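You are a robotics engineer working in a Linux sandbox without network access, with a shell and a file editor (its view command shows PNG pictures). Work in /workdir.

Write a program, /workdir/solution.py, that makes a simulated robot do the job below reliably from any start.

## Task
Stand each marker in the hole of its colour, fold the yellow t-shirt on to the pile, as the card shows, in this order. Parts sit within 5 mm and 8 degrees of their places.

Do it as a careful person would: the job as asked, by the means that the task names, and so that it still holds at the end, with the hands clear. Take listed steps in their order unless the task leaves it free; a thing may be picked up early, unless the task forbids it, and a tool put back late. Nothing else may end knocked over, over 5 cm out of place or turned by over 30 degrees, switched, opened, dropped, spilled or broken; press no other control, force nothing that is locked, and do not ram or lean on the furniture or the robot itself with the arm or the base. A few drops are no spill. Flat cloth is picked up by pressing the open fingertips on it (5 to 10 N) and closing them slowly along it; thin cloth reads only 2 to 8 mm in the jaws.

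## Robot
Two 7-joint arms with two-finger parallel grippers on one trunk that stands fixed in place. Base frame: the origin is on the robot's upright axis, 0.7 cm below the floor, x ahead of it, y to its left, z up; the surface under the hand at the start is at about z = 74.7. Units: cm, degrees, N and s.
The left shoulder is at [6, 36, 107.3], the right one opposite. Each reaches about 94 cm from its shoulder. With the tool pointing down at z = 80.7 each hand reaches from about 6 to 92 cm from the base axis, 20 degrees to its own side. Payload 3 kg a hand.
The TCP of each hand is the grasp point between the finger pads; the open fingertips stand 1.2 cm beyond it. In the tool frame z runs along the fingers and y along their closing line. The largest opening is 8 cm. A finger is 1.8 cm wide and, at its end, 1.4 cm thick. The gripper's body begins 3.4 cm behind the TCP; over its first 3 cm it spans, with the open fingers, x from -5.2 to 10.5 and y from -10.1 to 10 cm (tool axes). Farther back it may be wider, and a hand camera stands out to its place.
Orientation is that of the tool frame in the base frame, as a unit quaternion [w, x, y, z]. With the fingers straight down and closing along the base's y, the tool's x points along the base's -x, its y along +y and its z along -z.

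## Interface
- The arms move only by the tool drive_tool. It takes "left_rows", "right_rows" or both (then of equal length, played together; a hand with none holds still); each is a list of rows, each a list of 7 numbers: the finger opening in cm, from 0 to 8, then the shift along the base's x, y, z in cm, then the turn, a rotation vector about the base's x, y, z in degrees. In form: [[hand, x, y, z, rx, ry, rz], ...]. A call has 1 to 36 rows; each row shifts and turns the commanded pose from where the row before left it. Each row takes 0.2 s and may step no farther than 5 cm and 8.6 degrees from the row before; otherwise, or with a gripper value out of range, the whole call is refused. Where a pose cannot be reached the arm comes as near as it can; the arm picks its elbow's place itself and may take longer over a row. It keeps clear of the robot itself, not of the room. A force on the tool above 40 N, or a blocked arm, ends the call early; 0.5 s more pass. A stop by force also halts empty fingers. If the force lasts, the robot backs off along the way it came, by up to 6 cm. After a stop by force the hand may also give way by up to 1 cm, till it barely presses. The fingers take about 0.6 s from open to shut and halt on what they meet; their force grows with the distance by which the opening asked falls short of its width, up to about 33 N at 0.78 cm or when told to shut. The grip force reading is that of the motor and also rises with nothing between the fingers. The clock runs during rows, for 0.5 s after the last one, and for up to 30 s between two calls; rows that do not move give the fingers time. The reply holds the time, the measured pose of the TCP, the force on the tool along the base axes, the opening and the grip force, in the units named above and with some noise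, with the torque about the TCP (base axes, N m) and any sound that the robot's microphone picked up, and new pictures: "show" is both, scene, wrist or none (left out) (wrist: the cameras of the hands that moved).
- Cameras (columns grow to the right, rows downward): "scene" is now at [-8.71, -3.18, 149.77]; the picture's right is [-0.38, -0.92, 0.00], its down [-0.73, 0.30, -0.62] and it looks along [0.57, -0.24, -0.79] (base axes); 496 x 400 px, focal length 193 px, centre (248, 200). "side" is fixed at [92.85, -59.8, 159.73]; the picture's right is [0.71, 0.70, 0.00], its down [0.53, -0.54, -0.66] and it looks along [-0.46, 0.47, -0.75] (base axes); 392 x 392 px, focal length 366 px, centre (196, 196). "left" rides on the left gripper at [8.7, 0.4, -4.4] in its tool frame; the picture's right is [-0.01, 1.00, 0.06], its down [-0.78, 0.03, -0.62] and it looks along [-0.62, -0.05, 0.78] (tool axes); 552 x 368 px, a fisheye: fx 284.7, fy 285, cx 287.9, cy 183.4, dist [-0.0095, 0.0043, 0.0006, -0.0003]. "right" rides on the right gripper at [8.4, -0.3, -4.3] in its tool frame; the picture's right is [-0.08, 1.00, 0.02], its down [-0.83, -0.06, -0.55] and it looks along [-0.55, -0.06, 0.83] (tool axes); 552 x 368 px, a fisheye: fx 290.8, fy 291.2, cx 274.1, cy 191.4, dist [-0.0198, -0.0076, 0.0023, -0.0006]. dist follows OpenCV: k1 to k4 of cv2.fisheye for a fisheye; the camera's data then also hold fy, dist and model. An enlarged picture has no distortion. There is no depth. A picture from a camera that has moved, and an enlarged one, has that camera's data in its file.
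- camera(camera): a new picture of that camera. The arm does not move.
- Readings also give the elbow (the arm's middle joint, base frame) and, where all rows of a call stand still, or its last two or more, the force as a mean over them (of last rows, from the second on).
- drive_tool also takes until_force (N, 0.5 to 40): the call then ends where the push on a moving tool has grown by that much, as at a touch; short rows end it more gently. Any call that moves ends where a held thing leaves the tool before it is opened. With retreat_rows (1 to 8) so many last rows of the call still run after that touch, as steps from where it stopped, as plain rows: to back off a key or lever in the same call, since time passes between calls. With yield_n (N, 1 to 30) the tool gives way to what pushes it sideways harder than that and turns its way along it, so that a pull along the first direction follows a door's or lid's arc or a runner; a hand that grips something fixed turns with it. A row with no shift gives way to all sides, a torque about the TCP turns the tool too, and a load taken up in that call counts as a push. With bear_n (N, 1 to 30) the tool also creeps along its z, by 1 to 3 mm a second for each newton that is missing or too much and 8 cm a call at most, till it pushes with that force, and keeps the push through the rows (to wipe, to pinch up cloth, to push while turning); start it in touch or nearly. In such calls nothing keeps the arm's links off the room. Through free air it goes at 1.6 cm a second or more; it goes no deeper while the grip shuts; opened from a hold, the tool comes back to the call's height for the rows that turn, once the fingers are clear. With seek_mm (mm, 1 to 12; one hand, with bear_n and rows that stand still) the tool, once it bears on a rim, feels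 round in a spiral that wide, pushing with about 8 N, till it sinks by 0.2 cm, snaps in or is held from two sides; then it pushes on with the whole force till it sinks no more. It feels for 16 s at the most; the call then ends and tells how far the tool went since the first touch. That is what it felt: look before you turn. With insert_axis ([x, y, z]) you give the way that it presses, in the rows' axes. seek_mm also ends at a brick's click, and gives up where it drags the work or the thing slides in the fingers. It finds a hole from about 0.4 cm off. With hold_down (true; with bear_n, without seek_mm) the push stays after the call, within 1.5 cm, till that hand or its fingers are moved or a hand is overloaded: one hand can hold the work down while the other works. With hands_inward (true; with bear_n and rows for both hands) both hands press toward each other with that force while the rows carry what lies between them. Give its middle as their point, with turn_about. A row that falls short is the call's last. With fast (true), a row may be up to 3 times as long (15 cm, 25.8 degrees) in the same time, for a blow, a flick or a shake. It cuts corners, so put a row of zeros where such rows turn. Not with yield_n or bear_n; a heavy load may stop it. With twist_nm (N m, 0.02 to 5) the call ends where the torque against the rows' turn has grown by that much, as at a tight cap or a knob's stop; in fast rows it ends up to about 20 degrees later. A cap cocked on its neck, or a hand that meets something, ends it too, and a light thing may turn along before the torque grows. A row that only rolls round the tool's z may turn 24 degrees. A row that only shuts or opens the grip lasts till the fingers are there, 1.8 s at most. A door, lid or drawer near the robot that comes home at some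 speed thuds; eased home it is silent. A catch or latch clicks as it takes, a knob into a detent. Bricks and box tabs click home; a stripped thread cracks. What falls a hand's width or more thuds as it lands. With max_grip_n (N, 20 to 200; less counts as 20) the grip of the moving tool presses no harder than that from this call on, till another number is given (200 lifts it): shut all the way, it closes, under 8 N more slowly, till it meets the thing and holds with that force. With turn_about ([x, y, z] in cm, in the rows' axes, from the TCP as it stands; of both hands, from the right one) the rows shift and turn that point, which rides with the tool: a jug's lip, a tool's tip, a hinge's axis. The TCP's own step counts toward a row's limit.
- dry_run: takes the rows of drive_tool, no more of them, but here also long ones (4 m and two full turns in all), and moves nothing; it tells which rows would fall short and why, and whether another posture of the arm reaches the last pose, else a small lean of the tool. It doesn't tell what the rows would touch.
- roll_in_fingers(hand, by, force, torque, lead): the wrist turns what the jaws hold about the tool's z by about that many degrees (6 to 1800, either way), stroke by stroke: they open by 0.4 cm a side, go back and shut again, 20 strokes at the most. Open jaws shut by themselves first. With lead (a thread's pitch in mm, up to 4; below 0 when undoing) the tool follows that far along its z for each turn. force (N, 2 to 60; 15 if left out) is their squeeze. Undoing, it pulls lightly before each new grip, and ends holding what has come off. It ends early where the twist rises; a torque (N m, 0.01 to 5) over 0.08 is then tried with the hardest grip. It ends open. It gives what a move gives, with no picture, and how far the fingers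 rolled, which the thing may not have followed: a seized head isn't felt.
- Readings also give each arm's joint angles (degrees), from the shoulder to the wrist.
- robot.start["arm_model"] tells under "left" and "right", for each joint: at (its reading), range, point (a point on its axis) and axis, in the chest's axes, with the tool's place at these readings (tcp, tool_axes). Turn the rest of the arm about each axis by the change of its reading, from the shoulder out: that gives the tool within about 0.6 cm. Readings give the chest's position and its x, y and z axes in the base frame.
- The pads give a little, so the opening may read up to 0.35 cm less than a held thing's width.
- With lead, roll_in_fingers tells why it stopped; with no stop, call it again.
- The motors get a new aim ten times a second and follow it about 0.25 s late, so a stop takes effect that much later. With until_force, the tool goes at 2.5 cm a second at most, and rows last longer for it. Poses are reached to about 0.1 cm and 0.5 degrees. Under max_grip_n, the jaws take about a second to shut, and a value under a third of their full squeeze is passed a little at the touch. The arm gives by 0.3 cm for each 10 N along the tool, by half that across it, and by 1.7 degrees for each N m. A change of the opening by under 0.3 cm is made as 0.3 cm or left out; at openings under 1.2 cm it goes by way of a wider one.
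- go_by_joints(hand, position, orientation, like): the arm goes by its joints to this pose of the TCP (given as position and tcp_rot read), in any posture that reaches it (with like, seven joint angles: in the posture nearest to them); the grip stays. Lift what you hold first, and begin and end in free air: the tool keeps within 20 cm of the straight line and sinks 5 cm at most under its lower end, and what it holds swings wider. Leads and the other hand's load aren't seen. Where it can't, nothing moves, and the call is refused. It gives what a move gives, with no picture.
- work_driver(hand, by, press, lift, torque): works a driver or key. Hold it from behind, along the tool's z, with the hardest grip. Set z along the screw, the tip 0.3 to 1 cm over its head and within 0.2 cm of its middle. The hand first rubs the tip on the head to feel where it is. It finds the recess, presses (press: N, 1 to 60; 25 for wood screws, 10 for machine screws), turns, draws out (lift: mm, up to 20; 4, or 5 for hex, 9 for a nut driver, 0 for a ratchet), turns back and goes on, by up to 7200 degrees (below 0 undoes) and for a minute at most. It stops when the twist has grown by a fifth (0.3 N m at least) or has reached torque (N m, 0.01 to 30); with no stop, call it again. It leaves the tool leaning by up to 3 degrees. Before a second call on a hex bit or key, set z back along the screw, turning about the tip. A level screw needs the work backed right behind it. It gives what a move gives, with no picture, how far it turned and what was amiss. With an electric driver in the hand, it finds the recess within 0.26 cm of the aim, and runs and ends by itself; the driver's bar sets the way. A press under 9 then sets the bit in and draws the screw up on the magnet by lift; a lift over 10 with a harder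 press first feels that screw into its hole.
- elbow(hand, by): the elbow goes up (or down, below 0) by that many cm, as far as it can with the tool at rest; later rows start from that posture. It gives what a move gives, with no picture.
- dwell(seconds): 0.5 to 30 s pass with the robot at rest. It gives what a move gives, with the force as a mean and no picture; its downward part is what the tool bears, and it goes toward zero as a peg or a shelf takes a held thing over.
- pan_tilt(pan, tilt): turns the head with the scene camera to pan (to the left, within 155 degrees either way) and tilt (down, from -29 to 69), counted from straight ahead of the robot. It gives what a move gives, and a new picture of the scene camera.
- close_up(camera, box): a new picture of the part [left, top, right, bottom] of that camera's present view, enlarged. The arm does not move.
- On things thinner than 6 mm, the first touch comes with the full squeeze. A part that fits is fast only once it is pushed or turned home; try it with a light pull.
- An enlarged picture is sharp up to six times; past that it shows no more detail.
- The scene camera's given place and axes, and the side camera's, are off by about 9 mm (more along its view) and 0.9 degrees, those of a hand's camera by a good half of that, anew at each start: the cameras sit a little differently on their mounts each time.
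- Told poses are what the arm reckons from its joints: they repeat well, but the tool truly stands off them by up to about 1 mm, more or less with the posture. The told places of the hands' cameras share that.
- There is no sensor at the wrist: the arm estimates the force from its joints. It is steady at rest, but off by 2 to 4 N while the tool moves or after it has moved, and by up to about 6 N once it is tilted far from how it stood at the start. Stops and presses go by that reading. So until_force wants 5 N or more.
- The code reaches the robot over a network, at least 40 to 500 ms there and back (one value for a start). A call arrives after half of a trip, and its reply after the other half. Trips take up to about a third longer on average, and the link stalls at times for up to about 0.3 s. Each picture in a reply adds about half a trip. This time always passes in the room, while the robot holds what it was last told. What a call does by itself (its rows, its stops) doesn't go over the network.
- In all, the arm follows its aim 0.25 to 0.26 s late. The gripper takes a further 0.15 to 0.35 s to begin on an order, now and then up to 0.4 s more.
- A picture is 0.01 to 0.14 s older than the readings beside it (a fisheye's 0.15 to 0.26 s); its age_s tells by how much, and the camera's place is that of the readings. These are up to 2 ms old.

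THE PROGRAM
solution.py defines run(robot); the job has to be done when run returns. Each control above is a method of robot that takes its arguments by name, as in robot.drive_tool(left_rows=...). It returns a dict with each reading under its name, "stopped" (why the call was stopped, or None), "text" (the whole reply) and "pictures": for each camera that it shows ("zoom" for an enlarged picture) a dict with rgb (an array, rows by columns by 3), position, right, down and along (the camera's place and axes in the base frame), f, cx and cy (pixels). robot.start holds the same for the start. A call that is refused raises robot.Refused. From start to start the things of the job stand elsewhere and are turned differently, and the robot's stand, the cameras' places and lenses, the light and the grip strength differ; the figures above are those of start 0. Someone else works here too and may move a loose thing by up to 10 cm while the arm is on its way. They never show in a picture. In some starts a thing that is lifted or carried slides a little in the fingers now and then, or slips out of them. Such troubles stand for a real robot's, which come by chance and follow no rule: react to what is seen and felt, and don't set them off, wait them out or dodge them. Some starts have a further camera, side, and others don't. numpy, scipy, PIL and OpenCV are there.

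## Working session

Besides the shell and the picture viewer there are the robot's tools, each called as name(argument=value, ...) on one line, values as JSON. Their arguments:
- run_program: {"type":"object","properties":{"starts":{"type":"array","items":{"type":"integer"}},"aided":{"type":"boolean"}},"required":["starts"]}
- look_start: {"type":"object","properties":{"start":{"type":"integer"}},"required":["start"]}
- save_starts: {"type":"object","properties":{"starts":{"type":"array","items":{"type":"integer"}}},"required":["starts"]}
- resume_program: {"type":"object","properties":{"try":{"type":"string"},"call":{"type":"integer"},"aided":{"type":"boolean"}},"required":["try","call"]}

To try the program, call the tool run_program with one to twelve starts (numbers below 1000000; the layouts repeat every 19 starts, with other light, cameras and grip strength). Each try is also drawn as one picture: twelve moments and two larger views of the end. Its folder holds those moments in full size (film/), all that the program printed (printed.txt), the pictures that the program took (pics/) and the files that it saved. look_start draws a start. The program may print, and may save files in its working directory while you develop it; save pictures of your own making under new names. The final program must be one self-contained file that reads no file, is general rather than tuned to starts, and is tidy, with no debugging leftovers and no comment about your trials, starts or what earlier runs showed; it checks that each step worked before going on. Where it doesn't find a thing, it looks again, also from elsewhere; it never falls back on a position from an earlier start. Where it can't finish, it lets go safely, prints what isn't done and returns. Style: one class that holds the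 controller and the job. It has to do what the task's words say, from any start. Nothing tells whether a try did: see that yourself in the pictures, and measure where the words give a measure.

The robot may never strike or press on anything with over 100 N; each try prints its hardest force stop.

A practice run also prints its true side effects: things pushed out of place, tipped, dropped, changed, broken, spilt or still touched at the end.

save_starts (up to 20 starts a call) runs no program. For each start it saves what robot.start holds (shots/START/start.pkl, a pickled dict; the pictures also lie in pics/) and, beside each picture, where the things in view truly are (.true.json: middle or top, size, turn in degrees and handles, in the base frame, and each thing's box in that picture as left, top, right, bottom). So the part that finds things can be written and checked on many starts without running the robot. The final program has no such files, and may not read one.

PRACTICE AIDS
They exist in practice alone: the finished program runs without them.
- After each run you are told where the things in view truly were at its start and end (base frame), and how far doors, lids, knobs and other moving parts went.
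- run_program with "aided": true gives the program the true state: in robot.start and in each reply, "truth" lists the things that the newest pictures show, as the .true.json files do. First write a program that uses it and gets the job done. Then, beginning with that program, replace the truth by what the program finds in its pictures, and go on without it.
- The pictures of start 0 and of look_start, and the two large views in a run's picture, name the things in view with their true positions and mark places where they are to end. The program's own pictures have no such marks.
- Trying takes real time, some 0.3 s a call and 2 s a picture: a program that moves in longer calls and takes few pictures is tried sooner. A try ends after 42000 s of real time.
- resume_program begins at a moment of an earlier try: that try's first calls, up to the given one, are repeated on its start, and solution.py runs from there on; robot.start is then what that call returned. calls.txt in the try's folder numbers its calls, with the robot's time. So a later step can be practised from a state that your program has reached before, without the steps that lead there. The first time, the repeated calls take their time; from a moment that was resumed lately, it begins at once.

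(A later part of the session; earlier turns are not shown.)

```bash
cd /workdir; cat src/p4.py
```

```text
    # ------------------------------------------- seeing the pile and the room

    def from_above(self, centre, hand="left", yaw=0, distance=36):
        """A picture that a hand takes straight down on a spot."""
        goal = {hand: reaching(hand, self.viewpoint(at(centre, self.table + 4), distance, yaw, 27))}
        if not self.travel(goal, rest=3):
            self.park()
            self.travel(goal, rest=3)
        cam = self.hand_picture(hand)
        self.park("right")
        return cam

    def pile_in(self, cam, centre):
        """The pile's middle, the way its collar points and its size, or None."""
        grid = level_plane(centre, self.table + PILE_HEIGHT - 1, (26, 26), 0.12)
        r, g, b = log_colours(sample(cam, grid))
        parts = blobs(morph(pile_mask(r, g, b, 97), cv2.MORPH_OPEN, 3), 10000)
        if not parts:
            return None
        top = hull_of(parts[0])
        middle, size, angle = cv2.minAreaRect(outline_of(grid, top).astype(np.float32))
        face = hull_of(blobs(top & (r > np.median(r[top]) + 0.4))[0])
        eyes = morph(face, cv2.MORPH_ERODE, 5) & (r < np.median(r[face]) - 0.7)
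        if not eyes.any() or not 15 < min(size) < max(size) < 27:
            return None
        collar = bearing(grid[eyes].mean(0) - grid[face].mean(0))
        angle = near(near(angle + 90 * (size[1] > size[0]), collar, 180), 0)
        rims = {}
        for end in (-1, 1):
            strip = level_plane(middle + 14 * end * heading(angle), self.table + 0.6, (3.2, 6), 0.1, angle + 90 - 90 * end)
            yellow = np.median(yellowness(sample(cam, strip))[0], axis=1)
            rims[end] = np.clip(17.2 - 0.1 * (yellow < np.median(yellow[:12]) - 0.17).argmax(), 12.2, 15)
        return SimpleNamespace(middle=np.array(middle), angle=angle, length=max(size), width=min(size), rims=rims)

    def look_at_pile(self):
        for _ in range(3):
            pile = self.pile_in(self.from_above(self.pile_spot), self.pile_spot)
            if pile is None:
                self.park()
                self.pile_spot = self.find_boards()[0]
                continue
            centred = norm(pile.middle - self.pile_spot) < 5
            self.pile, self.pile_spot = pile, pile.middle
            if centred:
                return self.map_room()
        raise RuntimeError("the pile is not to be seen")

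    def map_room(self):
        """Maps how high things stand on the table, and the room between them."""
        grid = self.map_grid[..., :2]
        along, across = np.moveaxis(np.abs((grid - self.pile.middle) @ axes(self.pile.angle).T), -1, 0)
        pile = (along < self.pile.length / 2) & (across < self.pile.width / 2)
        under_pile = (along < self.pile.length / 2 + 4.5) & (across < self.pile.width / 2 + 1.5)
        row = np.min([norm(grid - point[:2]) for point in np.linspace(*self.row(), 9)], 0)
        card = np.clip(3 * (signed_distance(self.tall, 0.4) + 1), 0, 27)
        self.heights = np.max([0.6 * (self.board | under_pile), (PILE_HEIGHT - 0.3) * pile,
                               5.2 * (row < 4.2), 14.5 * (row < 2.4), card], 0)
        self.room = signed_distance(self.on_top & (self.heights < 1), 0.4)
        self.flat = signed_distance(self.on_top & (self.heights == 0), 0.4)
        between = (grid[..., 1] < self.pile_spot[1]) & (grid[..., 1] > self.board_spot[1])
        self.middle = grid.reshape(-1, 2)[np.where(between, self.flat - 0.6 * np.abs(grid[..., 0] - 52), 0).argmax()]

    def best_place(self, cloth, pairs, ways):
        """The origin and the way of the frame in which a piece of cloth lies best.

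        The points of the cloth have to lie clear of everything, and the pairs of
        points (left, right) have to be easy to pinch for the two hands.
        """
        best = (np.inf, None, None)
        for way in ways:
            origins = level_plane(self.middle - cloth.mean(0) @ axes(way), 0, (15, 15), 1.0)[..., :2]
            points = origins[..., None, :] + cloth @ axes(way)
            cost = (excess(1.5, grid_values(self.map_grid, self.room, points)) ** 2).sum(-1) / 3
            cost += excess(1, grid_values(self.map_grid, self.flat, points)).sum(-1) / 4
            cost += abs(way - np.mean(ways)) / 12 + norm(points.mean(-2) - self.middle) / 10
            for pair in np.array(pairs) @ axes(way):
                facing, lean = bearing(pair[0] - pair[1]) - 90, lean_apart(norm(pair[0] - pair[1]))
                leeway = ([(0, lean + sway) for sway in (0, -8, 8)] if lean
                          else [(turn, tilt) for turn in (0, -30, 30) for tilt in (0, -15, 24)])
                for hand, own, other in zip(HANDS, pair, pair[::-1]):
                    yaw, hindered = facing - 90 * SIDE[hand], 40 if lean or hand == "left" else 16
                    cost += np.min([self.pinch_cost(hand, origins + own, yaw + turn, tilt, hindered)
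                                    + abs(turn) / 8 for turn, tilt in leeway], 0)
                    cost += crowding(hand, origins + own, origins + other, 1 if lean else 0) ** 2 / 4
            cost = ndimage.gaussian_filter(cost, 1.8)
            if cost.min() < best[0]:
                best = (cost.min(), origins.reshape(-1, 2)[cost.argmin()], way)
        return best[1:]

    # ---------------------------------------------------- seeing the shirt

    def shirt_in(self, cam, grid, tones, share=0.5):
        """What a picture shows of the shirt on a grid, given how yellow table and cloth are."""
        res = norm(grid[0, 1] - grid[0, 0])
        image = sample(cam, grid)
        (yellow, red), bright = yellowness(image), log_colours(image)[0]
        stand = np.min([norm(to_height(cam, grid, h[2] - 2) - h + 2 * UP) for h in self.holes.values()], 0)
        level, on_table = tones[0] + share * (tones[1] - tones[0]), self.inland(to_height(cam, grid, self.table)) > 0
        mask = (yellow > level) & (red < 0.6 * yellow) & (stand > 5)
        overhang = signed_distance(morph(mask & on_table, cv2.MORPH_OPEN, 5), res) > -5
        mask &= on_table | (overhang & (bright > np.percentile(bright, 80) - 0.88))
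        parts = blobs(morph(morph(mask, cv2.MORPH_OPEN, 2), cv2.MORPH_CLOSE, 2), 60 / res ** 2)
        if not parts:
            return None
        cloth = max(parts, key=lambda part: (yellow[part] - level).sum())
        white = (yellow < min(tones[0] - 0.08, 0.45 * tones[1])) & (bright > np.median(bright[cloth]) - 0.3)
        mask = ndimage.binary_fill_holes(cloth)
        for patch in blobs(morph(white, cv2.MORPH_OPEN, 1) & ~mask, 4 / res ** 2):
            if (patch & hull_of(mask)).sum() > 0.8 * patch.sum():
                mask = ndimage.binary_fill_holes(mask | morph(patch, cv2.MORPH_DILATE, 2))
        picture = morph(mask & (yellow < 0.5 * tones[1]), cv2.MORPH_OPEN, 2)
        return SimpleNamespace(grid=grid, mask=mask, outline=outline_of(grid, mask), middle=grid[mask].mean(0)[:2],
                               area=mask.sum() * res ** 2, yellow=cloth, picture=picture, face_up=picture.sum() * res ** 2 > 15)

    def tones_in(self, cam, grid):
        """How yellow the table and the shirt look in a picture."""
        image = sample(cam, grid)
        yellow, shown = yellowness(image)[0], morph(image.max(-1) > 25, cv2.MORPH_ERODE, 3)
        bare = grid_values(self.map_grid, self.bare & (self.flat > 2), grid) > 0.5
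        wood = np.percentile(yellow[shown & bare & (norm(grid[..., :2] - self.middle) < 38)], 35)
        cloth = np.sort(yellow[shown])[-int(80 / norm(grid[0, 1] - grid[0, 0]) ** 2)]
        return wood, max(np.median(yellow[shown & (yellow >= (wood + cloth) / 2)]), wood + 0.2)

    def look_at_shirt(self, height=0.5):
        """The shirt on the table, with its edges taken to lie at that height."""
        for half in (34, 60):
            grid = level_plane(self.middle, self.table + height, (38, half + 4), 0.2)
            frame = self.middle + np.array([[-32, 0], [-20, half], [-20, -half], [30, half], [30, -half]])
            cam = self.head_picture(at(frame, self.table))
            self.tones = self.tones or self.tones_in(cam, grid)
            seen = self.shirt_in(cam, grid, self.tones)
            if seen and (half == 60 or np.abs(seen.outline - self.middle)[:, 1].max() < half):
                return seen
        raise RuntimeError("the yellow t-shirt is not to be seen")

    def shirt_from_above(self, centre, height, *view):
        cam, grid = self.from_above(centre, *view), level_plane(centre, self.table + height, (28, 36), 0.2)
        seen = self.shirt_in(cam, grid, self.tones_in(cam, grid), 0.58)
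        if seen is None:
            raise RuntimeError("the t-shirt is not where it was laid")
        return seen

    def look_at_hanging(self, hands):
        """The cloth that hangs from the hands, seen in the upright plane through them."""
        top = np.mean([self.aim[h][:3] for h in hands], 0)
        grid = plane(top - (28 + TIP) * UP, UP, (0, 1, 0), (28, 20), 0.2)
        seen = self.shirt_in(self.head_picture(grid[::18, ::18]), grid, self.tones)
        if seen is None or not self.holds(hands):
            raise RuntimeError("the t-shirt slipped out of the fingers")
        seen.length = top[2] - grid[seen.mask][:, 2].min() - 3
        seen.by_hem = seen.yellow[20:35, 60:140].mean() > 0.9 and seen.mask[40:170, 40:160].mean() > 0.96
        seen.face_up = seen.picture[110:210, 60:140].sum() * 0.2 ** 2 > 15
        return seen

    # --------------------------------------------------- handling the cloth

    def cleared(self, goal):
        """The goal, raised till the hand touches nothing."""
        points = goal[:3] + HAND_SHAPE @ tool_axes(goal[3:6]).T
        sunk = self.table + 0.3 + grid_values(self.map_grid, self.heights, points) - points[:, 2]
        return goal + pose(max(sunk.max(), 0) * UP)

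    def feasible(self, goals):
        """The goals, leaning and raised as far as the arms need to reach them and to keep clear."""
        for hand, other in zip(goals, reversed(goals)):
            own = goals[hand][:2]
            lean = min(3 * crowding(hand, own, goals[other][:2], 4), 20) * at(unit(own - shoulder(hand)[:2]), 0)
            goals = {h: turned(g, -SIDE[h] * lean) for h, g in goals.items()}
        return {h: self.cleared(reaching(h, g)) for h, g in goals.items()}

    def pinch_cost(self, hand, points, yaw, tilt, hindered=np.inf):
        """How hard it is for a hand to pinch at these points of the table; things in its way cost hindered at most."""
        points, tool = at(points, self.table + TIP), tool_axes([yaw, tilt, 0])
        shape = points[..., None, :] + HAND_SHAPE @ tool.T
        sunk = (self.table + grid_values(self.map_grid, self.heights, shape) - shape[..., 2]).max(-1)
        stretch, twist = stretch_of(hand, points, tool[:, 2]), np.abs(near(yaw - easy_yaw(hand, points), 0))
        return (abs(tilt) / 8 + excess(twist, 100) / 15 + excess(30, stretch)
                + excess(stretch, 68) ** 2 / 2 + np.minimum(20 * excess(sunk, 1.0), hindered))

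    def grasp_pose(self, hand, points, yaws, opening, tilts=(0, -10, 12, -20, 24), costs=0.0):
        """The easiest pinch at one of the points, and its cost; the first yaws are preferred."""
        points = np.atleast_2d(points)
        cost = np.array([[self.pinch_cost(hand, points, yaw, tilt) + costs + rank for tilt in tilts]
                         for rank, yaw in enumerate(yaws)])
        i, k, n = np.unravel_index(cost.argmin(), cost.shape)
        yaw = near(yaws[i], easy_yaw(hand, points[n]))
        return cost.min(), self.cleared(pose(at(points[n], self.table + TIP), yaw, tilts[k], 0, opening)) + pose(0.3 * UP)

    def both_hands(self, points, facing, height, lead=0.0):
        """Poses of both hands side by side, cameras outward, leaning apart if they are close.

        The fingers close along the facing direction and point that way by lead.
        """
        tilt = lean_apart(norm(points["left"] - points["right"]))
        return self.feasible({h: pose(at(points[h], self.table + height), facing - 90 * SIDE[h], tilt, lead * SIDE[h])
                              for h in HANDS})

    def holds(self, hands):
        return all(0.08 < self.gap(h) < 2.5 for h in hands)

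    def can_pinch(self, hand, grasp):
        return self.pinch_cost(hand, grasp, *grasp[3:5]) < 20

    def come_to(self, grasps):
        """Sets the fingers down, with no arm's shoulder joint turned round."""
        self.travel(grasps)
        for hand, grasp in grasps.items():
            if abs(self.now[hand + "_joint angles"][0]) > 100:
                above = reaching(hand, self.changed(hand, z=self.table + 30))
                self.move({hand: above}, skips=0)
                self.unwind(hand, above)
                self.travel({hand: grasp})
        return all(norm((g - self.aim[h])[:2]) < 1 and self.aim[h][2] - g[2] < 2.5 for h, g in grasps.items())

    def pinch(self, grasps):
        """Presses the open fingers on the cloth and shuts them; lets go unless all hold."""
        if not all(self.can_pinch(h, g) for h, g in grasps.items()):
            return False
        if self.come_to(grasps) and self.gather(grasps):
            return True
        self.let_go(grasps)
        return False

    def gather(self, hands):
        """Closes the pressed fingers slowly along the cloth; a hand that stays empty tries once more, wider."""
        openings = {h: self.aim[h][6] for h in hands}
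        for again in (False, True):
            if again:
                self.move({h: [self.changed(h, UP), self.changed(h, UP, grip=o), self.changed(h, 0.3 * UP, grip=o)]
                           for h, o in openings.items()}, step=1)
            drop = max(self.aim[h][2] - self.table - TIP - grid_values(self.map_grid, self.heights, [self.aim[h]])[0]
                       for h in openings)
            rest = int(np.clip(3.2 + 3 * drop, 4, 14))
            ways = {h: [self.aim[h]] * rest + [self.changed(h, grip=grip) for grip in (*np.linspace(o, 1.3, 5)[1:], 0)]
                    for h, o in openings.items()}
            if not self.move(ways, bear_n=7) or max(self.gap(h) for h in ways) > 1.2:
                self.move({h: self.changed(h, grip=0) for h in ways})
            openings = {h: min(o + 1.6, 8) for h, o in openings.items() if not self.holds([h])}
            if not openings:
                return True
        return False

    def carry(self, way, step=3.5):
        """Takes the cloth through a list of poses of one hand or both."""
        arrived = self.move({h: [goals[h] for goals in way] for h in way[0]}, step=step)
        if not self.holds(way[0]):
            raise RuntimeError("the t-shirt slipped out of the fingers")
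        if not arrived and max(norm((g - self.aim[h])[:3]) for h, g in way[-1].items()) > 3:
            raise RuntimeError("the hands could not carry the t-shirt all the way")

    def let_go(self, hands, sweep=(0, 0)):
        """Opens the fingers, strokes the pinched cloth flat by a sweep and leaves."""
        self.move({h: [self.changed(h, grip=3.5), self.cleared(reaching(h, self.changed(h, at(sweep, 0.1), grip=3.5))),
                       reaching(h, self.changed(h, at(sweep, 9), grip=3.5)),
                       reaching(h, self.changed(h, at(sweep, 0), z=max(self.aim[h][2] + 9, self.table + 20), grip=3.5))]
                   for h in hands}, step=(4, 1.5, 3, 4.8), skips=1)
        self.park(*hands)

    def on_line(self, hand, along, height):
        """A pose over the line across the free table that leads to that hand's side."""
        point = self.middle - [3, 0] + along * heading(105 * SIDE[hand])
        return self.feasible({hand: pose(at(point, self.table + height), -90 * SIDE[hand])})

    def hang_from(self, hand, over):
        """Lifts the cloth over a spot till it hangs freely from one hand; returns its length."""
        height = max(self.table + 25, self.aim[hand][2])
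        self.carry([{hand: reaching(hand, pose(at(over, height), self.aim[hand][3]))},
                    self.on_line(hand, -6, 55), self.on_line(hand, -10, 55), self.on_line(hand, -11, 55)], step=4.5)
        return float(np.clip(self.look_at_hanging([hand]).length, 22, 48))

    def trail_down(self, hand, length):
        """Lays the hanging cloth out in a line and lets go."""
        end = min(length / 2 + 3, 20)
        self.carry([self.on_line(hand, end - back, height) for back, height in (
            (length + 9, length + 5), (0.45 * length + 6, 0.8 * length), (4, 0.4 * length), (0, 4))], step=4.5)
        self.dropped_at = [self.aim[hand][:2].copy()]
        self.let_go([hand])

    def put_down(self):
        """Sets down whatever the hands still hold, on the free part of the table."""
        hands = [h for h in HANDS if self.aim[h][6] == 0 and self.holds([h])]
        if len(hands) == 1:
            self.park(HANDS[hands[0] == "left"])
        if hands and max(self.aim[h][2] for h in hands) > self.table + 15:
            shift = at(self.middle - np.mean([self.aim[h][:2] for h in hands], 0), 0)
            self.move({h: [reaching(h, self.changed(h, part * shift, z=self.table + height))
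                           for part, height in ((0, 52), (1, 52), (1, 10))] for h in hands})
        if hands:
            self.let_go(hands)
        self.park()

    # ------------------------------------------------------------ spreading

    def tip_grasp(self, hand, seen, tip, opening):
        """A pinch across an end of the cloth that sticks out."""
        cloth = seen.grid[seen.mask][:, :2]
        outward = bearing(tip - cloth[norm(cloth - tip) < 9].mean(0))
        point = seated(seen.grid, seen.mask & (self.inland(seen.grid) > 0), tip - 1.5 * heading(outward), outward + 90, opening)
        return self.grasp_pose(hand, point, outward + np.array([180, 0, 145, 215, 35, -35, 90, -90]), opening)

    def hang_up(self, height):
        """Lifts what both hands hold and turns it across the robot's view."""
        left, right = (self.aim[h][:2] for h in HANDS)
        middle, width, facing = (left + right) / 2, norm(left - right), near(bearing(left - right) - 90, 0)
        start = self.both_hands(abreast(middle, facing, width), facing, 2)
        way = []
        for part in np.linspace(0.1, 1, 10):
            risen, turned = min(1.0, 1.5 * part), excess(part, 0.2) / 0.8
            turn = facing * (1 - turned)
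            goals = self.both_hands(abreast(middle + turned * (self.middle - middle), turn, width), turn, height * risen)
            way.append({h: g + (1 - risen) * (self.aim[h] - start[h]) for h, g in goals.items()})
        self.carry(way, step=4.8)

    def span(self):
        return norm(self.aim["left"][:2] - self.aim["right"][:2])

    def draw_apart(self, width):
        """Widens the hands to that span, or till the cloth is taut."""
        height = self.aim["left"][2] - self.table
        if self.span() < width:
            self.move(self.both_hands(abreast(self.middle, 0, width), 0, height), step=0.35, until_force=5)
            if self.now["stopped"]:
                self.move(self.both_hands(abreast(self.middle, 0, self.span() - 1.2), 0, height))

    def lay_out(self, end, trail, length, facing):
        """Lowers the hanging cloth so that this length of it trails from the hands in the direction trail."""
        left, right = (self.aim[h][:3] for h in HANDS)
        middle, width, high = (left + right)[:2] / 2, norm(left - right) - 0.6, left[2] - self.table
        first = end + (length + 3) * heading(trail)
        way = [self.both_hands(abreast(middle + part * (first - middle), part * facing, width), part * facing, high)
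               for part in np.linspace(0.2, 1, 5)]
        for along, height in ((length + 2, length + 2.5), *np.linspace((length - 5, length - 3), (4, 7), 7), (0, 3)):
            way.append(self.both_hands(abreast(end + along * heading(trail), facing, width), facing, height))
        self.carry(way, step=3.7)
        self.let_go(HANDS)

    def spread_ends(self):
        """Draws the two held ends apart and lays the cloth between them on the table; returns where they lie."""
        cloth = np.vstack([np.linspace((along, -half), (along, half), 6) for along, half in ((0, 25), (15, 21), (30, 16))])
        pairs = [(along, half) * TWINS for along, half in ((0, 21), (27, 14), (33, 14))]
        end, trail = self.best_place(cloth, pairs, range(-25, 26, 5))
        self.dropped_at = None
        self.draw_apart(45)
        ends = abreast(end, trail, self.span())
        self.lay_out(end, trail, 31, trail)
        return list(ends.values())

    def spread_by_far_ends(self, seen):
        """Hangs the shirt from an end; its lowest point is then a sleeve or a corner of the hem."""
        tips = seen.outline[cv2.convexHull(seen.outline.astype(np.float32), returnPoints=False)[:, 0]]
        behind = excess(unit(tips - seen.middle) @ unit(seen.middle - self.head["position"][:2]), 0.2)
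        if self.dropped_at is None:
            score = norm(tips - seen.middle) - 12 * behind * (seen.area < 650)
        else:
            score = norm(tips[:, None] - self.dropped_at).min(1)
        score += self.chance.normal(0, 0.3 + self.misses, len(tips))
        options = [(*self.tip_grasp(hand, seen, tips[i], 3.6 + min(self.misses, 3)), score[i], hand)
                   for i in np.argsort(-score)[:8] for hand in HANDS]
        _, grasp, _, hand = min(options, key=lambda option: option[0] - option[2])
        least, self.dropped_at = 39 if self.dropped_at is None else 33, None
        if not self.pinch({hand: grasp}):
            return False
        other, across = HANDS[hand == "left"], heading(105 * SIDE[hand])
        length = self.hang_from(hand, seen.middle)
        if length > least:
            self.carry([self.on_line(hand, along, height)
                        for along, height in ((-16, length + 4), (5, 0.8 * length), (23, 0.48 * length))], step=4.5)
            for opening in (3.6, 5):
                seen = self.look_at_shirt()
                tip = seen.outline[(seen.outline @ across).argmin()]
                if (self.aim[hand][:2] - tip) @ across < 22:
                    break
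                if self.pinch({other: self.tip_grasp(other, seen, tip, opening)[1]}):
                    self.hang_up(40)
                    self.spread_ends()
                    return True
            self.carry([self.on_line(hand, 0, length + 4)], step=4.5)
        self.trail_down(hand, length)
        return True

    def spread_by_sleeves(self, seen, cuffs):
        cuffs = sorted(cuffs, key=lambda cuff: -cuff[1])
        grasps = {h: self.tip_grasp(h, seen, cuff, 3.4 + min(self.misses, 2))[1] for h, cuff in zip(HANDS, cuffs)}
        if not self.pinch(grasps):
            return False
        self.hang_up(40)
        self.dropped_at = self.spread_ends()
        return True

    def paired_grasps(self, points, facing, opening):
        """Pinches of both hands side by side; where they are close they lean apart, and both a little to the freer side."""
        lean, yaws = lean_apart(norm(points["left"] - points["right"])), {h: facing - 90 * SIDE[h] for h in HANDS}
        if lean:
            choices = [{h: [lean + SIDE[h] * sway] for h in HANDS} for sway in (0, 5, -5, 10, -10)]
        else:
            choices = [{h: [-18] if SIDE[h] * facing > 60 else [0, -10, 12, -20, 24] for h in HANDS}]
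        best = min(({h: self.grasp_pose(h, points[h], [yaws[h]], opening, tilts[h]) for h in HANDS} for tilts in choices),
                   key=lambda pair: round(pair["left"][0] + pair["right"][0], 3))
        return {h: pose(g[:3], yaws[h], *g[4:]) for h, (_, g) in best.items()}

    def corner_grasps(self, seen, corners, opening, inset):
        """Pinches of both hands that scoop up an edge near its corners, that far inside it."""
        facing = near(bearing(corners["left"] - corners["right"]) - 90, 0)
        middle, width = (corners["left"] + corners["right"]) / 2, norm(corners["left"] - corners["right"])
        outward = near(facing, bearing(middle - seen.middle), 180)
        points = abreast(middle, facing, max(width - 2 * inset - 0.8, 12.4))
        return self.paired_grasps({h: edge_point(seen.outline, p, outward, inset) for h, p in points.items()}, facing, opening)

    def folding_place(self):
        """Where to lay the hem, and which way it points: aslant, so that both hands reach a side or an end."""
        cloth = np.vstack([SHIRT, (SHIRT + np.roll(SHIRT, 1, 0)) / 2, box_points((-14, 14), (-8, 8), 9)])
        cloth = cloth * [-1, 0.96] - [20, 0]
        ends = [(along, 6.7) * TWINS for along in (0.5, -20, -37)]
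        sides = [[(-1.3, 14.8 * side), (-28, 21.5 * side)] for side in (1, -1)]
        return self.best_place(cloth, ends + sides, range(20, 66, 5))

    def spread_by_hem(self, seen, corners):
        """Lays the shirt face down with its collar toward the robot.

        If it hangs the wrong way round for that, it is laid sideways, so that the hands can change corners.
        Its shoulders touch the table with their back first, so that the sleeves do not curl under.
        """
        more = 0.6 * min(self.misses, 3)
        for _ in range(2):
            grasps = self.corner_grasps(seen, corners, 3.0 + more, 1.1 + more)
            if not self.pinch({h: g if self.can_pinch(h, g) else self.tip_grasp(h, seen, corners[h], 3.4)[1]
                               for h, g in grasps.items()}):
                return False
            self.hang_up(46)
            self.draw_apart(28.3)
            hanging = self.look_at_hanging(HANDS)
            if not hanging.by_hem:
                self.spread_ends()
                return True
            if not hanging.face_up:
                break
            side = 1 if self.middle[1] > 0 else -1
            hem = np.array([(0, 13.5), (0, -13.5)])
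            end, trail = self.best_place(box_points((-2, 34), (-15, 15), 8), [hem, -hem], side * np.arange(80, 101, 5))
            self.lay_out(end, trail, 24, trail)
            seen = self.look_at_shirt()
            corners = end_corners(seen.outline, trail + 180)
        else:
            return True
        self.carry([self.both_hands(abreast(self.middle + [ahead, 0], 0, self.span()), 0, height)
                    for ahead, height in ((9, 44), (4, 39), (-14, 20), (-14, 20), (4, 39), (4, 46))], step=4)
        end, facing = self.folding_place()
        self.lay_out(end, facing + 180, 40, facing)
        return True

    def spread_shirt(self):
        """Unfolds the shirt step by step till it lies ready for folding; returns it and the box of its body."""
        done, self.misses = [], 0
        for _ in range(18):
            seen = self.look_at_shirt()
            lay, share = fit_lay(seen.outline, folded=False)
            if share > 0.86:
                body = box_around(seen.outline, near(lay[2] + 180, 0), (0.52, 0.92))
                flat = turned_in(seen, body) < 1.1 and abs(collar_offset(seen.outline, body)) < 2.8
                if done[-1:] == ["hem"] and flat and not seen.face_up and 10 < body.angle < 78:
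                    return seen, body
                hem, cuffs = ([corner_of(seen.outline, lay, c, side) for side in (-1, 1)] for c in (HEM, CUFF_TOP))
            elif seen.area > 560:
                lay, share = fit_lay(seen.outline, folded=True)
                aslant = 14 < abs(near(lay[4], 0, 180)) < 60
                hem = share > 0.87 and not aslant and corners_in_sight(seen.outline, lay, HEM)
                cuffs = share > 0.86 and corners_in_sight(seen.outline, lay, CUFF_TOP) or likely_cuffs(seen.outline, lay)
            else:
                hem = cuffs = None
            if hem and self.misses < 2 and done[-3:] != ["hem"] * 3:
                step, spread = "hem", partial(self.spread_by_hem, seen, dict(zip(HANDS, sorted(hem, key=lambda c: -c[1]))))
            elif cuffs and abs(cuffs[0] - cuffs[1])[1] > 14 and done[-3:] != ["sleeves"] * 3:
                step, spread = "sleeves", partial(self.spread_by_sleeves, seen, cuffs)
            else:
                step, spread = "ends", partial(self.spread_by_far_ends, seen)
            done.append(step)
            try:
                self.misses = 0 if spread() else self.misses + 1
            except RuntimeError:
                self.put_down()
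        raise RuntimeError("the t-shirt could not be spread out")
```

```bash
cd /workdir; cat src/p5.py
```

```text
    # -------------------------------------------------------------- folding

    def fold_over(self, grasps, outward, travel, rise, low, lean):
        """Lifts a pinched edge high, sets it down farther in, leaning with it, and lets go."""
        def held(inward, heights, lean, tilt=None):
            goals = {}
            for (hand, grasp), back, height in zip(grasps.items(), np.broadcast_to(inward, 2), np.broadcast_to(heights, 2)):
                point = at(grasp[:2] - back * heading(outward), self.table + TIP + height)
                goals[hand] = turned(pose(point, grasp[3], grasp[4] if tilt is None else tilt), lean * at(heading(outward - 90), 0))
            return self.feasible(goals)

        apart = lean_apart(self.span())
        self.carry([held(0.3, 1.5, 0), held(np.minimum(np.subtract(rise, 0.5), travel), rise, 0, apart),
                    held(travel, low, lean, apart)], step=2.8)
        self.let_go(grasps, -3 * heading(outward))

    def side_grasps(self, seen, body, side, more):
        """Pinches that scoop up a side of the shirt: the left hand's by the hem, the right hand's at the sleeve."""
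        frame, outward = axes(body.angle) * [[1], [side]], body.angle + 90 * side
        along, across = ((seen.outline - body.middle) @ frame.T).T
        hem = np.median(along[(along > 10) & (across > 6) & (across < 13)])
        backs = np.array([2.6, 4, 5.5, 7.5, 10])
        points = [edge_point(seen.outline, body.middle + [hem - back, 15] @ frame, outward, 0.7 + more) for back in backs]
        turns = side * np.array([0, -20, 20, -40, 40, -65, 65, -90, 90])
        grasps = {"left": self.grasp_pose("left", points, body.angle - 180 + turns[:5], 3 + more, costs=backs)[1]}
        options = []
        for inset in (0.9 + more, 2.8, 4.2, 5.6):
            points = np.array([edge_point(seen.outline, body.middle + [a, 18] @ frame, outward, inset) for a in range(-13, -3)])
            along, across = ((points - body.middle) @ frame.T).T
            costs = 2 * np.abs(along + 11) - across + inset + 10 * excess(2, grid_values(self.map_grid, self.room, points))
            options.append(self.grasp_pose("right", points, body.angle + turns[:4 if inset < 2.5 else 9], 3 + more, costs=costs))
        return dict(grasps, right=min(options, key=lambda option: option[0])[1])

    def fold_side(self, seen, body, side, line):
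        """Folds a side over the back, that far from the middle line; the hem end is made a little narrower."""
        for misses in range(3):
            grasps = self.side_grasps(seen, body, side, 0.4 * misses)
            if self.pinch(grasps):
                out = np.array([side * (grasps[h][:2] - body.middle) @ heading(body.angle + 90) for h in HANDS])
                flap = out - [self.pile.width / 2 + 0.3, line]
                return self.fold_over(grasps, body.angle + 90 * side, 2 * flap - 0.4, flap + [3.5, 0.7 + 0.3 * side],
                                      [2.6, 3.3 - 0.3 * side], 30)
            seen = self.look_at_shirt()
            body = followed(body, seen.outline, side)
        raise RuntimeError("a side of the t-shirt could not be pinched")

    def fold_sides(self, seen, body):
        """Folds both sides in, evenly about the collar; the second sleeve has to go over the first."""
        half, collar = self.pile.width / 2 + 0.6, 0.8 * collar_offset(seen.outline, body)
        self.fold_side(seen, body, 1, half + collar)
        seen = self.look_at_shirt(0.8)
        self.fold_side(seen, followed(body, seen.outline, -1), -1, half - collar - 0.8)

    def look_at_strip(self, strip):
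        """The shirt with its sides folded in, and its box; the sleeves stand too high for the head camera's slant."""
        seen = self.shirt_from_above(strip.middle, 1.2, "right", strip.angle - 90, 46)
        return seen, box_around(seen.outline, strip.angle)

    def tuck_in(self, strip):
        """Folds in what sticks out of the strip's sides."""
        for tucks_left in range(3, -1, -1):
            seen, strip = self.look_at_strip(strip)
            collar = strip.middle + [-strip.length / 2, collar_offset(seen.outline, strip)] @ axes(strip.angle)
            spine = bearing(waist(seen.outline, strip, 6) - collar)
            along, across = ((seen.outline - collar) @ axes(spine).T).T
            out = np.abs(across) - self.pile.width / 2 - 0.4
            for side in (1, -1):
                lower = (side * across > 4) & (along > 24) & (along < along.max() - 3)
                out[lower] -= min(np.percentile(out[lower], 30), 0)
            tip, beyond = out.argmax(), max(out.max(), np.ptp(across) - self.pile.width - 0.4)
            if beyond < 1.8 or not tucks_left:
                break
            outward = spine + 90 * np.sign(across[tip])
            options = [(*self.grasp_pose(hand, seen.outline[tip] - 1.2 * heading(outward),
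                                         outward + np.array([90, -90, 60, -60, 120, -120]), 3.6), hand) for hand in HANDS]
            _, grasp, hand = min(options, key=lambda option: option[0])
            if self.pinch({hand: grasp}):
                travel = abs(across[tip]) - 4.5
                try:
                    self.fold_over({hand: grasp}, outward, travel, travel / 2 + 2, 3.2, 25)
                except RuntimeError:
                    self.let_go([hand])
        if beyond > 3.5 or strip.length < 38:
            raise RuntimeError("the sides of the t-shirt are not folded in")
        return seen, strip

    def fold_hem_up(self, seen, strip):
        """Lays the strip's hem on its shoulders with both hands; returns the box of the packet."""
        for misses in range(3):
            frame = axes(strip.angle)
            corners = {h: strip.middle + [strip.length / 2, (corner - strip.middle) @ frame[1]] @ frame
                       for h, corner in end_corners(seen.outline, strip.angle).items()}
            grasps = self.corner_grasps(seen, corners, 3.8 + 0.6 * misses, 1.2 + 0.6 * misses)
            if self.pinch(grasps):
                points, shoulders = np.array([grasps[h][:2] for h in HANDS]), waist(seen.outline, strip, -11)
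                flap = (points - strip.middle) @ frame[0] + strip.length / 2 - self.pile.length - 0.3
                self.fold_over(grasps, bearing(points.mean(0) - shoulders), 2 * flap, flap - 2, 3.2, 15)
                return box_around(self.shirt_from_above(shoulders, 1.5).outline, strip.angle)
            seen, strip = self.look_at_strip(strip)
        raise RuntimeError("the hem could not be pinched")

    def make_packet(self):
        self.park()
        seen, body = self.spread_shirt()
        self.fold_sides(seen, body)
        packet = self.fold_hem_up(*self.tuck_in(body))
        if abs(packet.length - self.pile.length) > 3.5 or abs(packet.width - self.pile.width) > 3:
            raise RuntimeError("the folded t-shirt is not of the pile's size")
        return packet

    # ---------------------------------------------------------- on the pile

    def laying(self, back, width):
        """The hands' way, as (points, height, lead), that turns the hanging packet over and ends that far back on the pile."""
        return [(abreast(self.pile.middle + (along - back) * heading(self.pile.angle), self.pile.angle, width), PILE_HEIGHT + height, lead)
                for along, height, lead in ((21, 26, 10), (21, 22.5, 10), (16.5, 18.5, 12), (5, 8, 18), (0, 3.0, 18))]

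    def handy_pile_place(self, packet):
        """The nearest place for the pile at which both hands reach over it."""
        shifts = box_points((-20, 8), (-30, 0), 1.0)
        shifts = np.vstack([[0, 0], shifts[norm(shifts) > 3]])
        cost = 3.0 * (norm(shifts) > 0) + norm(shifts) / 8
        for points, height, _ in self.laying(8, 16):
            point = at(points["right"], self.table + height)
            fingers = at(np.sin(np.radians(36)) * unit((point - shoulder("right"))[:2]), -np.cos(np.radians(36)))
            cost += 2 * excess(stretch_of("right", point + at(shifts, 0), fingers), 69)
        board = self.pile.middle + shifts[:, None] + box_points((-15.5, 13.5), (-11, 11), 4) @ axes(self.pile.angle)
        along, across = np.moveaxis(np.abs((board - packet.middle) @ axes(packet.angle).T), -1, 0)
        apart = np.maximum(along - packet.length / 2, across - packet.width / 2).min(1)
        free = grid_values(self.map_grid, signed_distance(self.on_top & ~self.tall, 0.4), board).min(1)
        cost += (norm(shifts) > 0) * (3 * excess(3, apart) + 3 * excess(1, free))
        return self.pile.middle + shifts[cost.argmin()]

    def draw_board(self, middle, angle):
        """Draws the pile to a place with two fingertips on the rim of its board, at the far end if that is within reach."""
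        options = []
        for end, rim in self.pile.rims.items():
            for turn, tilt, cost in ((0, -18, 0), (0, -12, 1), (0, -6, 2.5), (180, 34, 2)):
                yaw = near(angle + 90 + 90 * end + turn, easy_yaw("left", middle))
                poses = [pose(at(m + end * (rim - 0.5) * heading(a), self.table + TIP + 0.6), yaw + a - angle, tilt, grip=8)
                         for m, a in ((self.pile.middle, self.pile.angle), (middle, angle))]
                for goal in poses:
                    tool = tool_axes(goal[3:6])
                    stretch = stretch_of("left", goal[:3], tool[:, 2])
                    cost += (excess(34, stretch) / 2 + 2 * excess(stretch, 67.5) + excess(abs(goal[3] - easy_yaw("left", goal)), 145)
                             + 20 * grid_values(self.map_grid, self.tall, goal[:3] + HAND_SHAPE @ tool.T).max())
                options.append((cost - 2 * end, poses))
        start, goal = min(options, key=lambda option: option[0])[1]
        if self.come_to({"left": start + pose(0.9 * UP)}):
            self.move({"left": start - pose(0.7 * UP)}, step=0.12, until_force=8)
            self.move({"left": self.changed("left", -0.2 * UP)}, step=0.08)
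            goal[2] = self.aim["left"][2]
            self.move({"left": [self.aim["left"]] * 2 + [goal]}, step=1.0, rest=1, bear_n=18)
            away = unit(start[:2] - self.pile.middle)
            self.move({"left": [self.changed("left", 0.8 * UP), self.changed("left", at(1.5 * away, 7))]}, step=1.5)

    def slide_pile(self, middle, angle):
        """Slides the pile to a place, following the picture on its top; returns whether it came near."""
        def view(cam, centre, half, angle):
            grid = level_plane(centre, self.table + PILE_HEIGHT + 1, (half, half), 0.2, angle)
            return grid, np.dstack(yellowness(sample(cam, grid)))

        for _ in range(4):
            way = norm(middle - self.pile.middle)
            if way < 2 and abs(angle - self.pile.angle) < 8:
                break
            top = view(self.from_above(self.pile.middle), self.pile.middle, 12, self.pile.angle)[1]
            self.draw_board(middle, angle)
            cam, matches = self.from_above(middle), []
            for turn in angle + np.arange(-40, 41, 2):
                grid, after = view(cam, middle, 20 + way, turn)
                _, score, _, corner = cv2.minMaxLoc(cv2.matchTemplate(after, top, cv2.TM_CCOEFF_NORMED))
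                matches.append((score, turn, grid_points(grid, np.add(corner, len(top) / 2))[:2]))
            _, self.pile.angle, self.pile.middle = max(matches, key=lambda match: match[0])
            self.pile_spot = self.pile.middle
        self.map_room()
        return norm(middle - self.pile.middle) < 4 and abs(angle - self.pile.angle) < 20

    def take_packet(self, packet):
        """Pinches the packet's fold and lifts it till it hangs; returns how far from its middle and how wide it is held."""
        for misses in range(3):
            packet = box_around(self.shirt_from_above(packet.middle, 1.5).outline, packet.angle)
            out, width = packet.length / 2 - 1.7 - 0.5 * misses, max(packet.width - 4.4, 12.4)
            fold = packet.middle + out * heading(packet.angle)
            grasps = self.paired_grasps(abreast(fold, packet.angle, width), packet.angle, 4.4)
            if self.pinch({h: g + pose(0.3 * UP, roll=-10 * SIDE[h]) for h, g in grasps.items()}):
                self.carry([self.both_hands(abreast(fold - back * heading(packet.angle), part * packet.angle, width),
                                            part * packet.angle, height, lead)
                            for back, part, height, lead in ((0.5, 1, 4, -10), (6, 1, 16, 0), (7, 0.85, 22, 0), (7, 0.5, 31, 0))], step=3)
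                return out - 0.9, width + 0.5
        raise RuntimeError("the folded t-shirt could not be pinched")

    def lay_on_pile(self, packet):
        """Turns the packet over on to the pile, which is first slid within reach if need be."""
        self.look_at_pile()
        place = self.handy_pile_place(packet)
        if norm(place - self.pile.middle) > 1:
            self.pile_home = self.pile_home or (self.pile.middle, self.pile.angle)
            self.slide_pile(place, self.pile.angle)
            self.look_at_pile()
        way = [self.both_hands(points, self.pile.angle, height, lead)
               for points, height, lead in self.laying(*self.take_packet(packet))]
        self.carry(way[:1] * 3, step=3)
        self.carry(way[1:], step=2.5)
        self.let_go(HANDS, -2.5 * heading(self.pile.angle))

    def pat(self, edge):
        """Pushes a side of the shirt in, a little past the pile's edge, with the sides of the open fingertips."""
        beside = np.clip(edge.where - 4.5 * np.sign(edge.where), 6 - edge.span / 2, edge.span / 2 - 6)
        points = [at(self.pile.middle + [edge.half + out, beside] @ axes(edge.outward), self.table + PILE_HEIGHT + TIP + up)
                  for out, up in ((edge.most + 2.6, -0.4), (1.0, -0.4), (-0.3, 0.1))]
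        cost, hand, yaw, tilt = min((self.pinch_cost(hand, points[0], yaw, tilt, hindered=0), hand, yaw, tilt)
                                    for hand in HANDS for yaw, tilt in ((edge.outward, 11), (edge.outward + 180, -11)))
        start, *push = (pose(p, near(yaw, easy_yaw(hand, points[0])), tilt, grip=8) for p in points)
        self.park(HANDS[hand == "left"])
        if cost < 12 and self.come_to({hand: start}):
            self.move({hand: push + push[::-1] + [start]}, step=0.6)
        self.park("right")

    def square_up(self, slack):
        """Pats the shirt on to the pile's edges; returns what is not neat about it, allowing that much more."""
        for pats_left in range(3, -1, -1):
            seen = self.shirt_from_above(self.pile.middle, PILE_HEIGHT + 1.4)
            collar, left, fold, right = edges = edges_beyond(seen.outline, self.pile)
            edge = max(edges if collar.most > 1.6 else edges[1:], key=lambda e: e.most)
            if not (pats_left and 1.2 < edge.most < 4):
                break
            self.pat(edge)
        box = box_around(seen.outline, self.pile.angle)
        picture = (seen.grid[seen.picture][:, :2] - box.middle) @ heading(box.angle + 90)
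        flaws = {
            "does not show its picture in the middle": not seen.face_up or abs(picture.mean()) > 1.7 + slack,
            "is not of the pile's size": max(abs(collar.most + fold.most), abs(left.most + right.most)) > 1.9 + slack,
            "is not on the pile's edges": max(abs(e.most) for e in edges) > 1.8 + slack,
            "is not square": abs(box.angle - self.pile.angle) > 7 or seen.area < 0.86 * box.length * box.width,
            "has a part that sticks out": max(e.most - e.main for e in edges_beyond(seen.outline, box)[1:]) > 1.25 + slack / 2}
        return [f"the t-shirt {flaw}" for flaw, found in flaws.items() if found]

    def clear_pile(self):
        """Takes the shirt off the pile, pinching it where it lies thickest, and lays it on the table."""
        for _ in range(3):
            with suppress(RuntimeError):
                cam = self.from_above(self.pile.middle)
                grid = level_plane(self.pile.middle, self.table + PILE_HEIGHT + 1, (28, 36), 0.2)
                seen = self.shirt_in(cam, grid, self.tones_in(cam, grid))
                top = self.pile.middle + box_points((-10, 10), (-8, 8)) @ axes(self.pile.angle)
                if seen is None or grid_values(grid, seen.mask, top).mean() < 0.02:
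                    return
                spot = grid.reshape(-1, 3)[signed_distance(seen.mask, 0.2).argmax()]
                grasp = self.cleared(pose(at(spot, self.table), -90, grip=4)) + pose(2 * UP)
                if self.come_to({"left": grasp}) and self.gather(["left"]):
                    self.carry([{"left": reaching("left", self.changed("left", z=self.table + 45))}], step=2.5)
                    self.trail_down("left", self.hang_from("left", self.middle))
            self.put_down()

    def fold_shirt(self):
        """Folds the shirt on to the pile, anew if it does not lie neatly; returns what is not done."""
        for tries_left in range(5, -1, -1):
            slack = 0.5 - 0.1 * tries_left
            try:
                self.look_at_pile()
                self.lay_on_pile(self.make_packet())
                undone = self.square_up(slack)
            except Exception as trouble:
                undone = [f"the t-shirt is not folded on to the pile: {trouble}"]
                self.put_down()
            if undone and tries_left:
                self.clear_pile()
            if self.pile_home:
                if self.slide_pile(*self.pile_home):
                    self.pile_home = None
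                if not undone and (undone := self.square_up(0.5)) and tries_left:
                    self.clear_pile()
            if not undone:
                break
        return undone + ["the pile is not back in its place"] * bool(self.pile_home)

    # -------------------------------------------------------------- the job

    def attempt(self, step, let_go, failure):
        """Runs a step, anew after letting go if it breaks off; returns what is not done."""
        for _ in range(3):
            try:
                return step() or []
            except Exception as trouble:
                undone = [f"{failure}: {trouble}"]
                with suppress(Exception):
                    let_go()
        return undone

    def run(self):
        markers = partial(self.attempt, self.stand_markers, self.lay_marker_down, "the markers do not all stand")
        undone = self.attempt(self.survey, self.park, "the markers do not stand") or markers()
        if undone:
            undone.append("the t-shirt is not folded")
        else:
            undone = self.attempt(self.fold_shirt, self.put_down, "the t-shirt is not on the pile in its place") + markers()
        self.park()
        print("Not done: " + "; ".join(undone) if undone else "Done.")


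def run(robot):
    Job(robot).run()
```

```bash
cd /workdir; cat src/dbg.py; cat dev/full.py; cat dev/ed.py; cat ml.sh tx.sh
```

```text
import time, pickle, json, sys
np.set_printoptions(precision=2, suppress=True, linewidth=200)
import os
START = int(os.getcwd().split("start")[-1]) if "start" in os.getcwd() else 0
V = SimpleNamespace(cap=1e9, off=None)
class Cap(BaseException): pass
LOG = open("log.txt", "w")
def log(*a):
    print(*a, file=LOG, flush=True)


class Spy:
    def __init__(self, robot):
        self._r = robot; self.start = robot.start; self.Refused = robot.Refused
        self.n = 0; self.t0 = time.time(); self.truth = robot.start.get("truth", []); self.t = 0

    def __getattr__(self, name):
        f = getattr(self._r, name)
        def call(**kw):
            r = f(**kw); self.n += 1
            if r.get("pictures") and "truth" in r:
                self.truth = r["truth"]
            who = []; fr = sys._getframe(1)
            while fr and len(who) < 3:
                if fr.f_code.co_name not in ("move", "<listcomp>", "<dictcomp>"): who.append(fr.f_code.co_name)
                fr = fr.f_back
            self.t = r.get("t", self.t)
            hs = [h for h in HANDS if h + "_rows" in kw or kw.get("hand") == h]
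            log(f"#{self.n} t={self.t} real={time.time()-self.t0:.0f} {name} {'<'.join(who)}",
                *[f"{h[0]}{r[h+'_position']} F{r[h+'_force']} gap{r[h+'_finger_gap']} q{np.round(r[h+'_joint angles']).astype(int).tolist()}" for h in hs],
                ("STOP " + r["stopped"][:150]) if r.get("stopped") else "")
            tx = r.get("text", "")
            if "short" in tx or "near" in tx or "limit" in tx: log("   TEXT", " | ".join(l for l in tx.split("\n") if not l.startswith(("left_", "right_", "chest", "head", "t:")))[:500])
            return r
        return call

    def thing(self, name="yellow t-shirt"):
        return next((t for t in self.truth if t["name"] == name), None)


def save(name, im):
    cv2.imwrite(name + ".png", im[..., ::-1] if im.ndim == 3 else im.astype(np.uint8) * (255 if im.dtype == bool else 1))


def dump(job, tag=""):
    d = {k: v for k, v in job.__dict__.items() if k not in ("robot", "now", "views", "im", "imgrid", "last") and not callable(v)}
    pickle.dump(d, open(f"state_{job.robot.n}{tag}.pkl", "wb"))


def restore(robot, blob):
    import zlib, base64
    spy = Spy(robot)
    if "left_position" not in spy.start:
        spy.start = {**spy.start, **spy.dwell(seconds=0.5)}
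    j = Dbg(spy)
    j.__dict__.update(pickle.loads(zlib.decompress(base64.b85decode(blob))))
    for h in HANDS: j.aim[h] = j.measured(h)
    return j


_fit = fit_lay
def fit_lay(outline, folded):
    r = _fit(outline, folded); log("fit", folded, r[0], round(r[1], 3)); return r


_box = box_around
def box_around(*a):
    r = _box(*a); log("box", r.middle, np.array([r.angle, r.length, r.width])); return r


class Dbg(Job):
    def look_at_shirt(self, height=0.5):
        s = Job.look_at_shirt(self, height); t = self.robot.thing(); tag = sys._getframe(1).f_code.co_name
        if tag == "spread_shirt" and time.time() - self.robot.t0 > V.cap + 500 * (s.area > 1150): raise Cap()
        log("seen", tag, round(s.area), s.face_up, t)
        im = sample(self.last, s.grid)
        for i, c in enumerate(t.get('own_corners', []) + [t['neck']] if t and 'neck' in t else []):
            cv2.circle(im, tuple(grid_pixels(s.grid, np.array(c)).round().astype(int).tolist()), 2, [(255,0,0),(255,0,0),(0,0,255),(0,0,255),(0,255,0)][i], -1)
        for p in grid_pixels(s.grid, s.outline[::5]).round().astype(int): im[p[1], p[0]] = 255
        self.im, self.imgrid, self.imname = im, s.grid, f'v{self.robot.n:03d}_{tag}'
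        save(self.imname, im); dump(self)
        return s

    def shirt_from_above(self, centre, height, *a):
        s = Job.shirt_from_above(self, centre, height, *a); tag = sys._getframe(1).f_code.co_name; log("above", tag, round(s.area), s.face_up, self.robot.thing())
        im = sample(self.last, s.grid)
        for p in grid_pixels(s.grid, s.outline[::5]).round().astype(int): im[p[1], p[0]] = 255
        c = self.pile.middle + np.array([[1, 1], [1, -1], [-1, -1], [-1, 1]]) * [self.pile.length / 2, self.pile.width / 2] @ axes(self.pile.angle)
        cv2.polylines(im, [grid_pixels(s.grid, c).round().astype(np.int32)], True, (255, 0, 0), 1)
        if tag == "square_up": log("edges", np.array([[e.most, e.main, e.where] for e in edges_beyond(s.outline, self.pile)]).round(1).tolist())
        self.im, self.imgrid, self.imname = im, s.grid, f'v{self.robot.n:03d}_{tag}'
        save(self.imname, im); dump(self)
        return s

    def square_up(self, slack):
        r = Job.square_up(self, slack); log("FLAWS", r); return r

    def slide_pile(self, *a):
        r = Job.slide_pile(self, *a); log("SLID", r, a, self.pile.middle, self.pile.angle); return r

    def draw_board(self, *a):
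        log("DRAW", a, self.pile.middle, self.pile.angle, self.robot.thing("shirt board")); return Job.draw_board(self, *a)

    def laying(self, back, width):
        if V.off is None or sys._getframe(1).f_code.co_name != "lay_on_pile": return Job.laying(self, back, width)
        p = self.pile; self.pile = SimpleNamespace(middle=p.middle + V.off[:2] @ axes(p.angle), angle=p.angle + V.off[2]); V.off = None
        r = Job.laying(self, back, width); self.pile = p; return r

    def head_picture(self, points):
        self.last = Job.head_picture(self, points); return self.last

    def look_at_hanging(self, hands):
        r = Job.look_at_hanging(self, hands); t = self.robot.thing(); log("hanging", r.face_up, r.by_hem, round(r.length, 1), round(self.span(), 1), t and np.array([self.aim[hands[0]][2] - c[2] for c in t["own_corners"]]))
        save(f'v{self.robot.n:03d}_hang', sample(self.last, plane(r.grid[140, 100], UP, (0, 1, 0), (28, 28), 0.2))); return r

    def put_down(self):
        log("PUT_DOWN", sys.exc_info()[1]); Job.put_down(self)

    def pinch(self, grasps):
        r = Job.pinch(self, grasps); log("pinch", r, grasps, [self.gap(h) for h in grasps])
        for g in grasps.values():
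            a, b = grid_pixels(self.imgrid, g[:2] + np.outer([-.5, .5], g[6] * heading(g[3] + 90))).round().astype(int).tolist()
            cv2.line(self.im, a, b, (0, 255, 255) if r else (255, 0, 255), 2)
        save(self.imname, self.im)
        return r

    def snap(self, hands=HANDS):
        save(f"s{self.robot.n:03d}", np.vstack([cv2.resize(self.hand_picture(h)["rgb"], (380, 253), interpolation=cv2.INTER_AREA) for h in hands]))

    def hand_picture(self, hand):
        self.last = Job.hand_picture(self, hand); return self.last

    def look_at_pile(self):
        Job.look_at_pile(self); log("pile", self.pile, "middle", self.middle)

    def top(self, tag="top"):
        cam = self.from_above(self.pile_spot); g = level_plane(self.pile_spot, self.table + 6, (19, 19), .1, self.pile.angle)
        im = sample(cam, g); log(tag, self.robot.thing())
        c = self.pile_spot + np.array([[1, 1], [1, -1], [-1, -1], [-1, 1]]) * [self.pile.length / 2, self.pile.width / 2] @ axes(self.pile.angle)
        cv2.polylines(im, [grid_pixels(g, c).round().astype(np.int32)], True, (255, 0, 0), 1)
        save(f'v{self.robot.n:03d}_{tag}', im); self.park()


def guarded(j, f):
    import traceback
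    try: f()
    except (Exception, Cap) as e:
        log(traceback.format_exc()); print("EXC", repr(e))
def run(robot):
    V.cap = 5200
    j = Dbg(Spy(robot)); guarded(j, j.run)
import re
def sub(f,a,b):
    f='/workdir/src/'+f+'.py'; p=open(f).read(); assert p.count(a)==1,(f,a,p.count(a)); open(f,'w').write(p.replace(a,b))
def subdef(f,name,new):
    f='/workdir/src/'+f+'.py'; p=open(f).read(); m=re.search(r'^( *)def '+name+r'\(.*?(?=\n\n+\1(def |# -|[A-Z#])|\Z)',p,re.S|re.M); assert m,name
    rest=p[m.end():]
    if not new: open(f,'w').write((p[:m.start()]+rest.lstrip('\n')).rstrip('\n')+'\n'); return
    open(f,'w').write(p[:m.start()]+new.strip('\n')+('\n' if not rest else '')+rest)
#!/bin/bash
grep -E "^#" $1/log.txt | sed -n $2,$3p | grep -v -E "close_up|camera " | sed -E 's/ t=[0-9.]* real=[0-9]*//; s/drive_tool //; s/<<lambda>//;s/<stand_markers//; s/ F\[[^]]*\]//g; s/stopped in row//; s/\((right|left) hand\): the force on the tool//; s/, /,/g' | if [ -z "$4" ]; then sed -E 's/ q\[[^]]*\]//g'; else cat; fi | cut -c1-190
#!/bin/bash
for d in runs/$1_start*; do echo == $d; grep -B1 -E "TEXT|Traceback" $d/log.txt | grep -v -E "^--|Traceback" | sed -E 's/ F\[[^]]*\]//g;s/t=.*drive_tool//;s/out of reach, approached as far as the arm can: row [0-9]*//;s/ \| (left|right) joints allow.*//' | cut -c1-${3:-260} | tail -${2:-8}; done
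```

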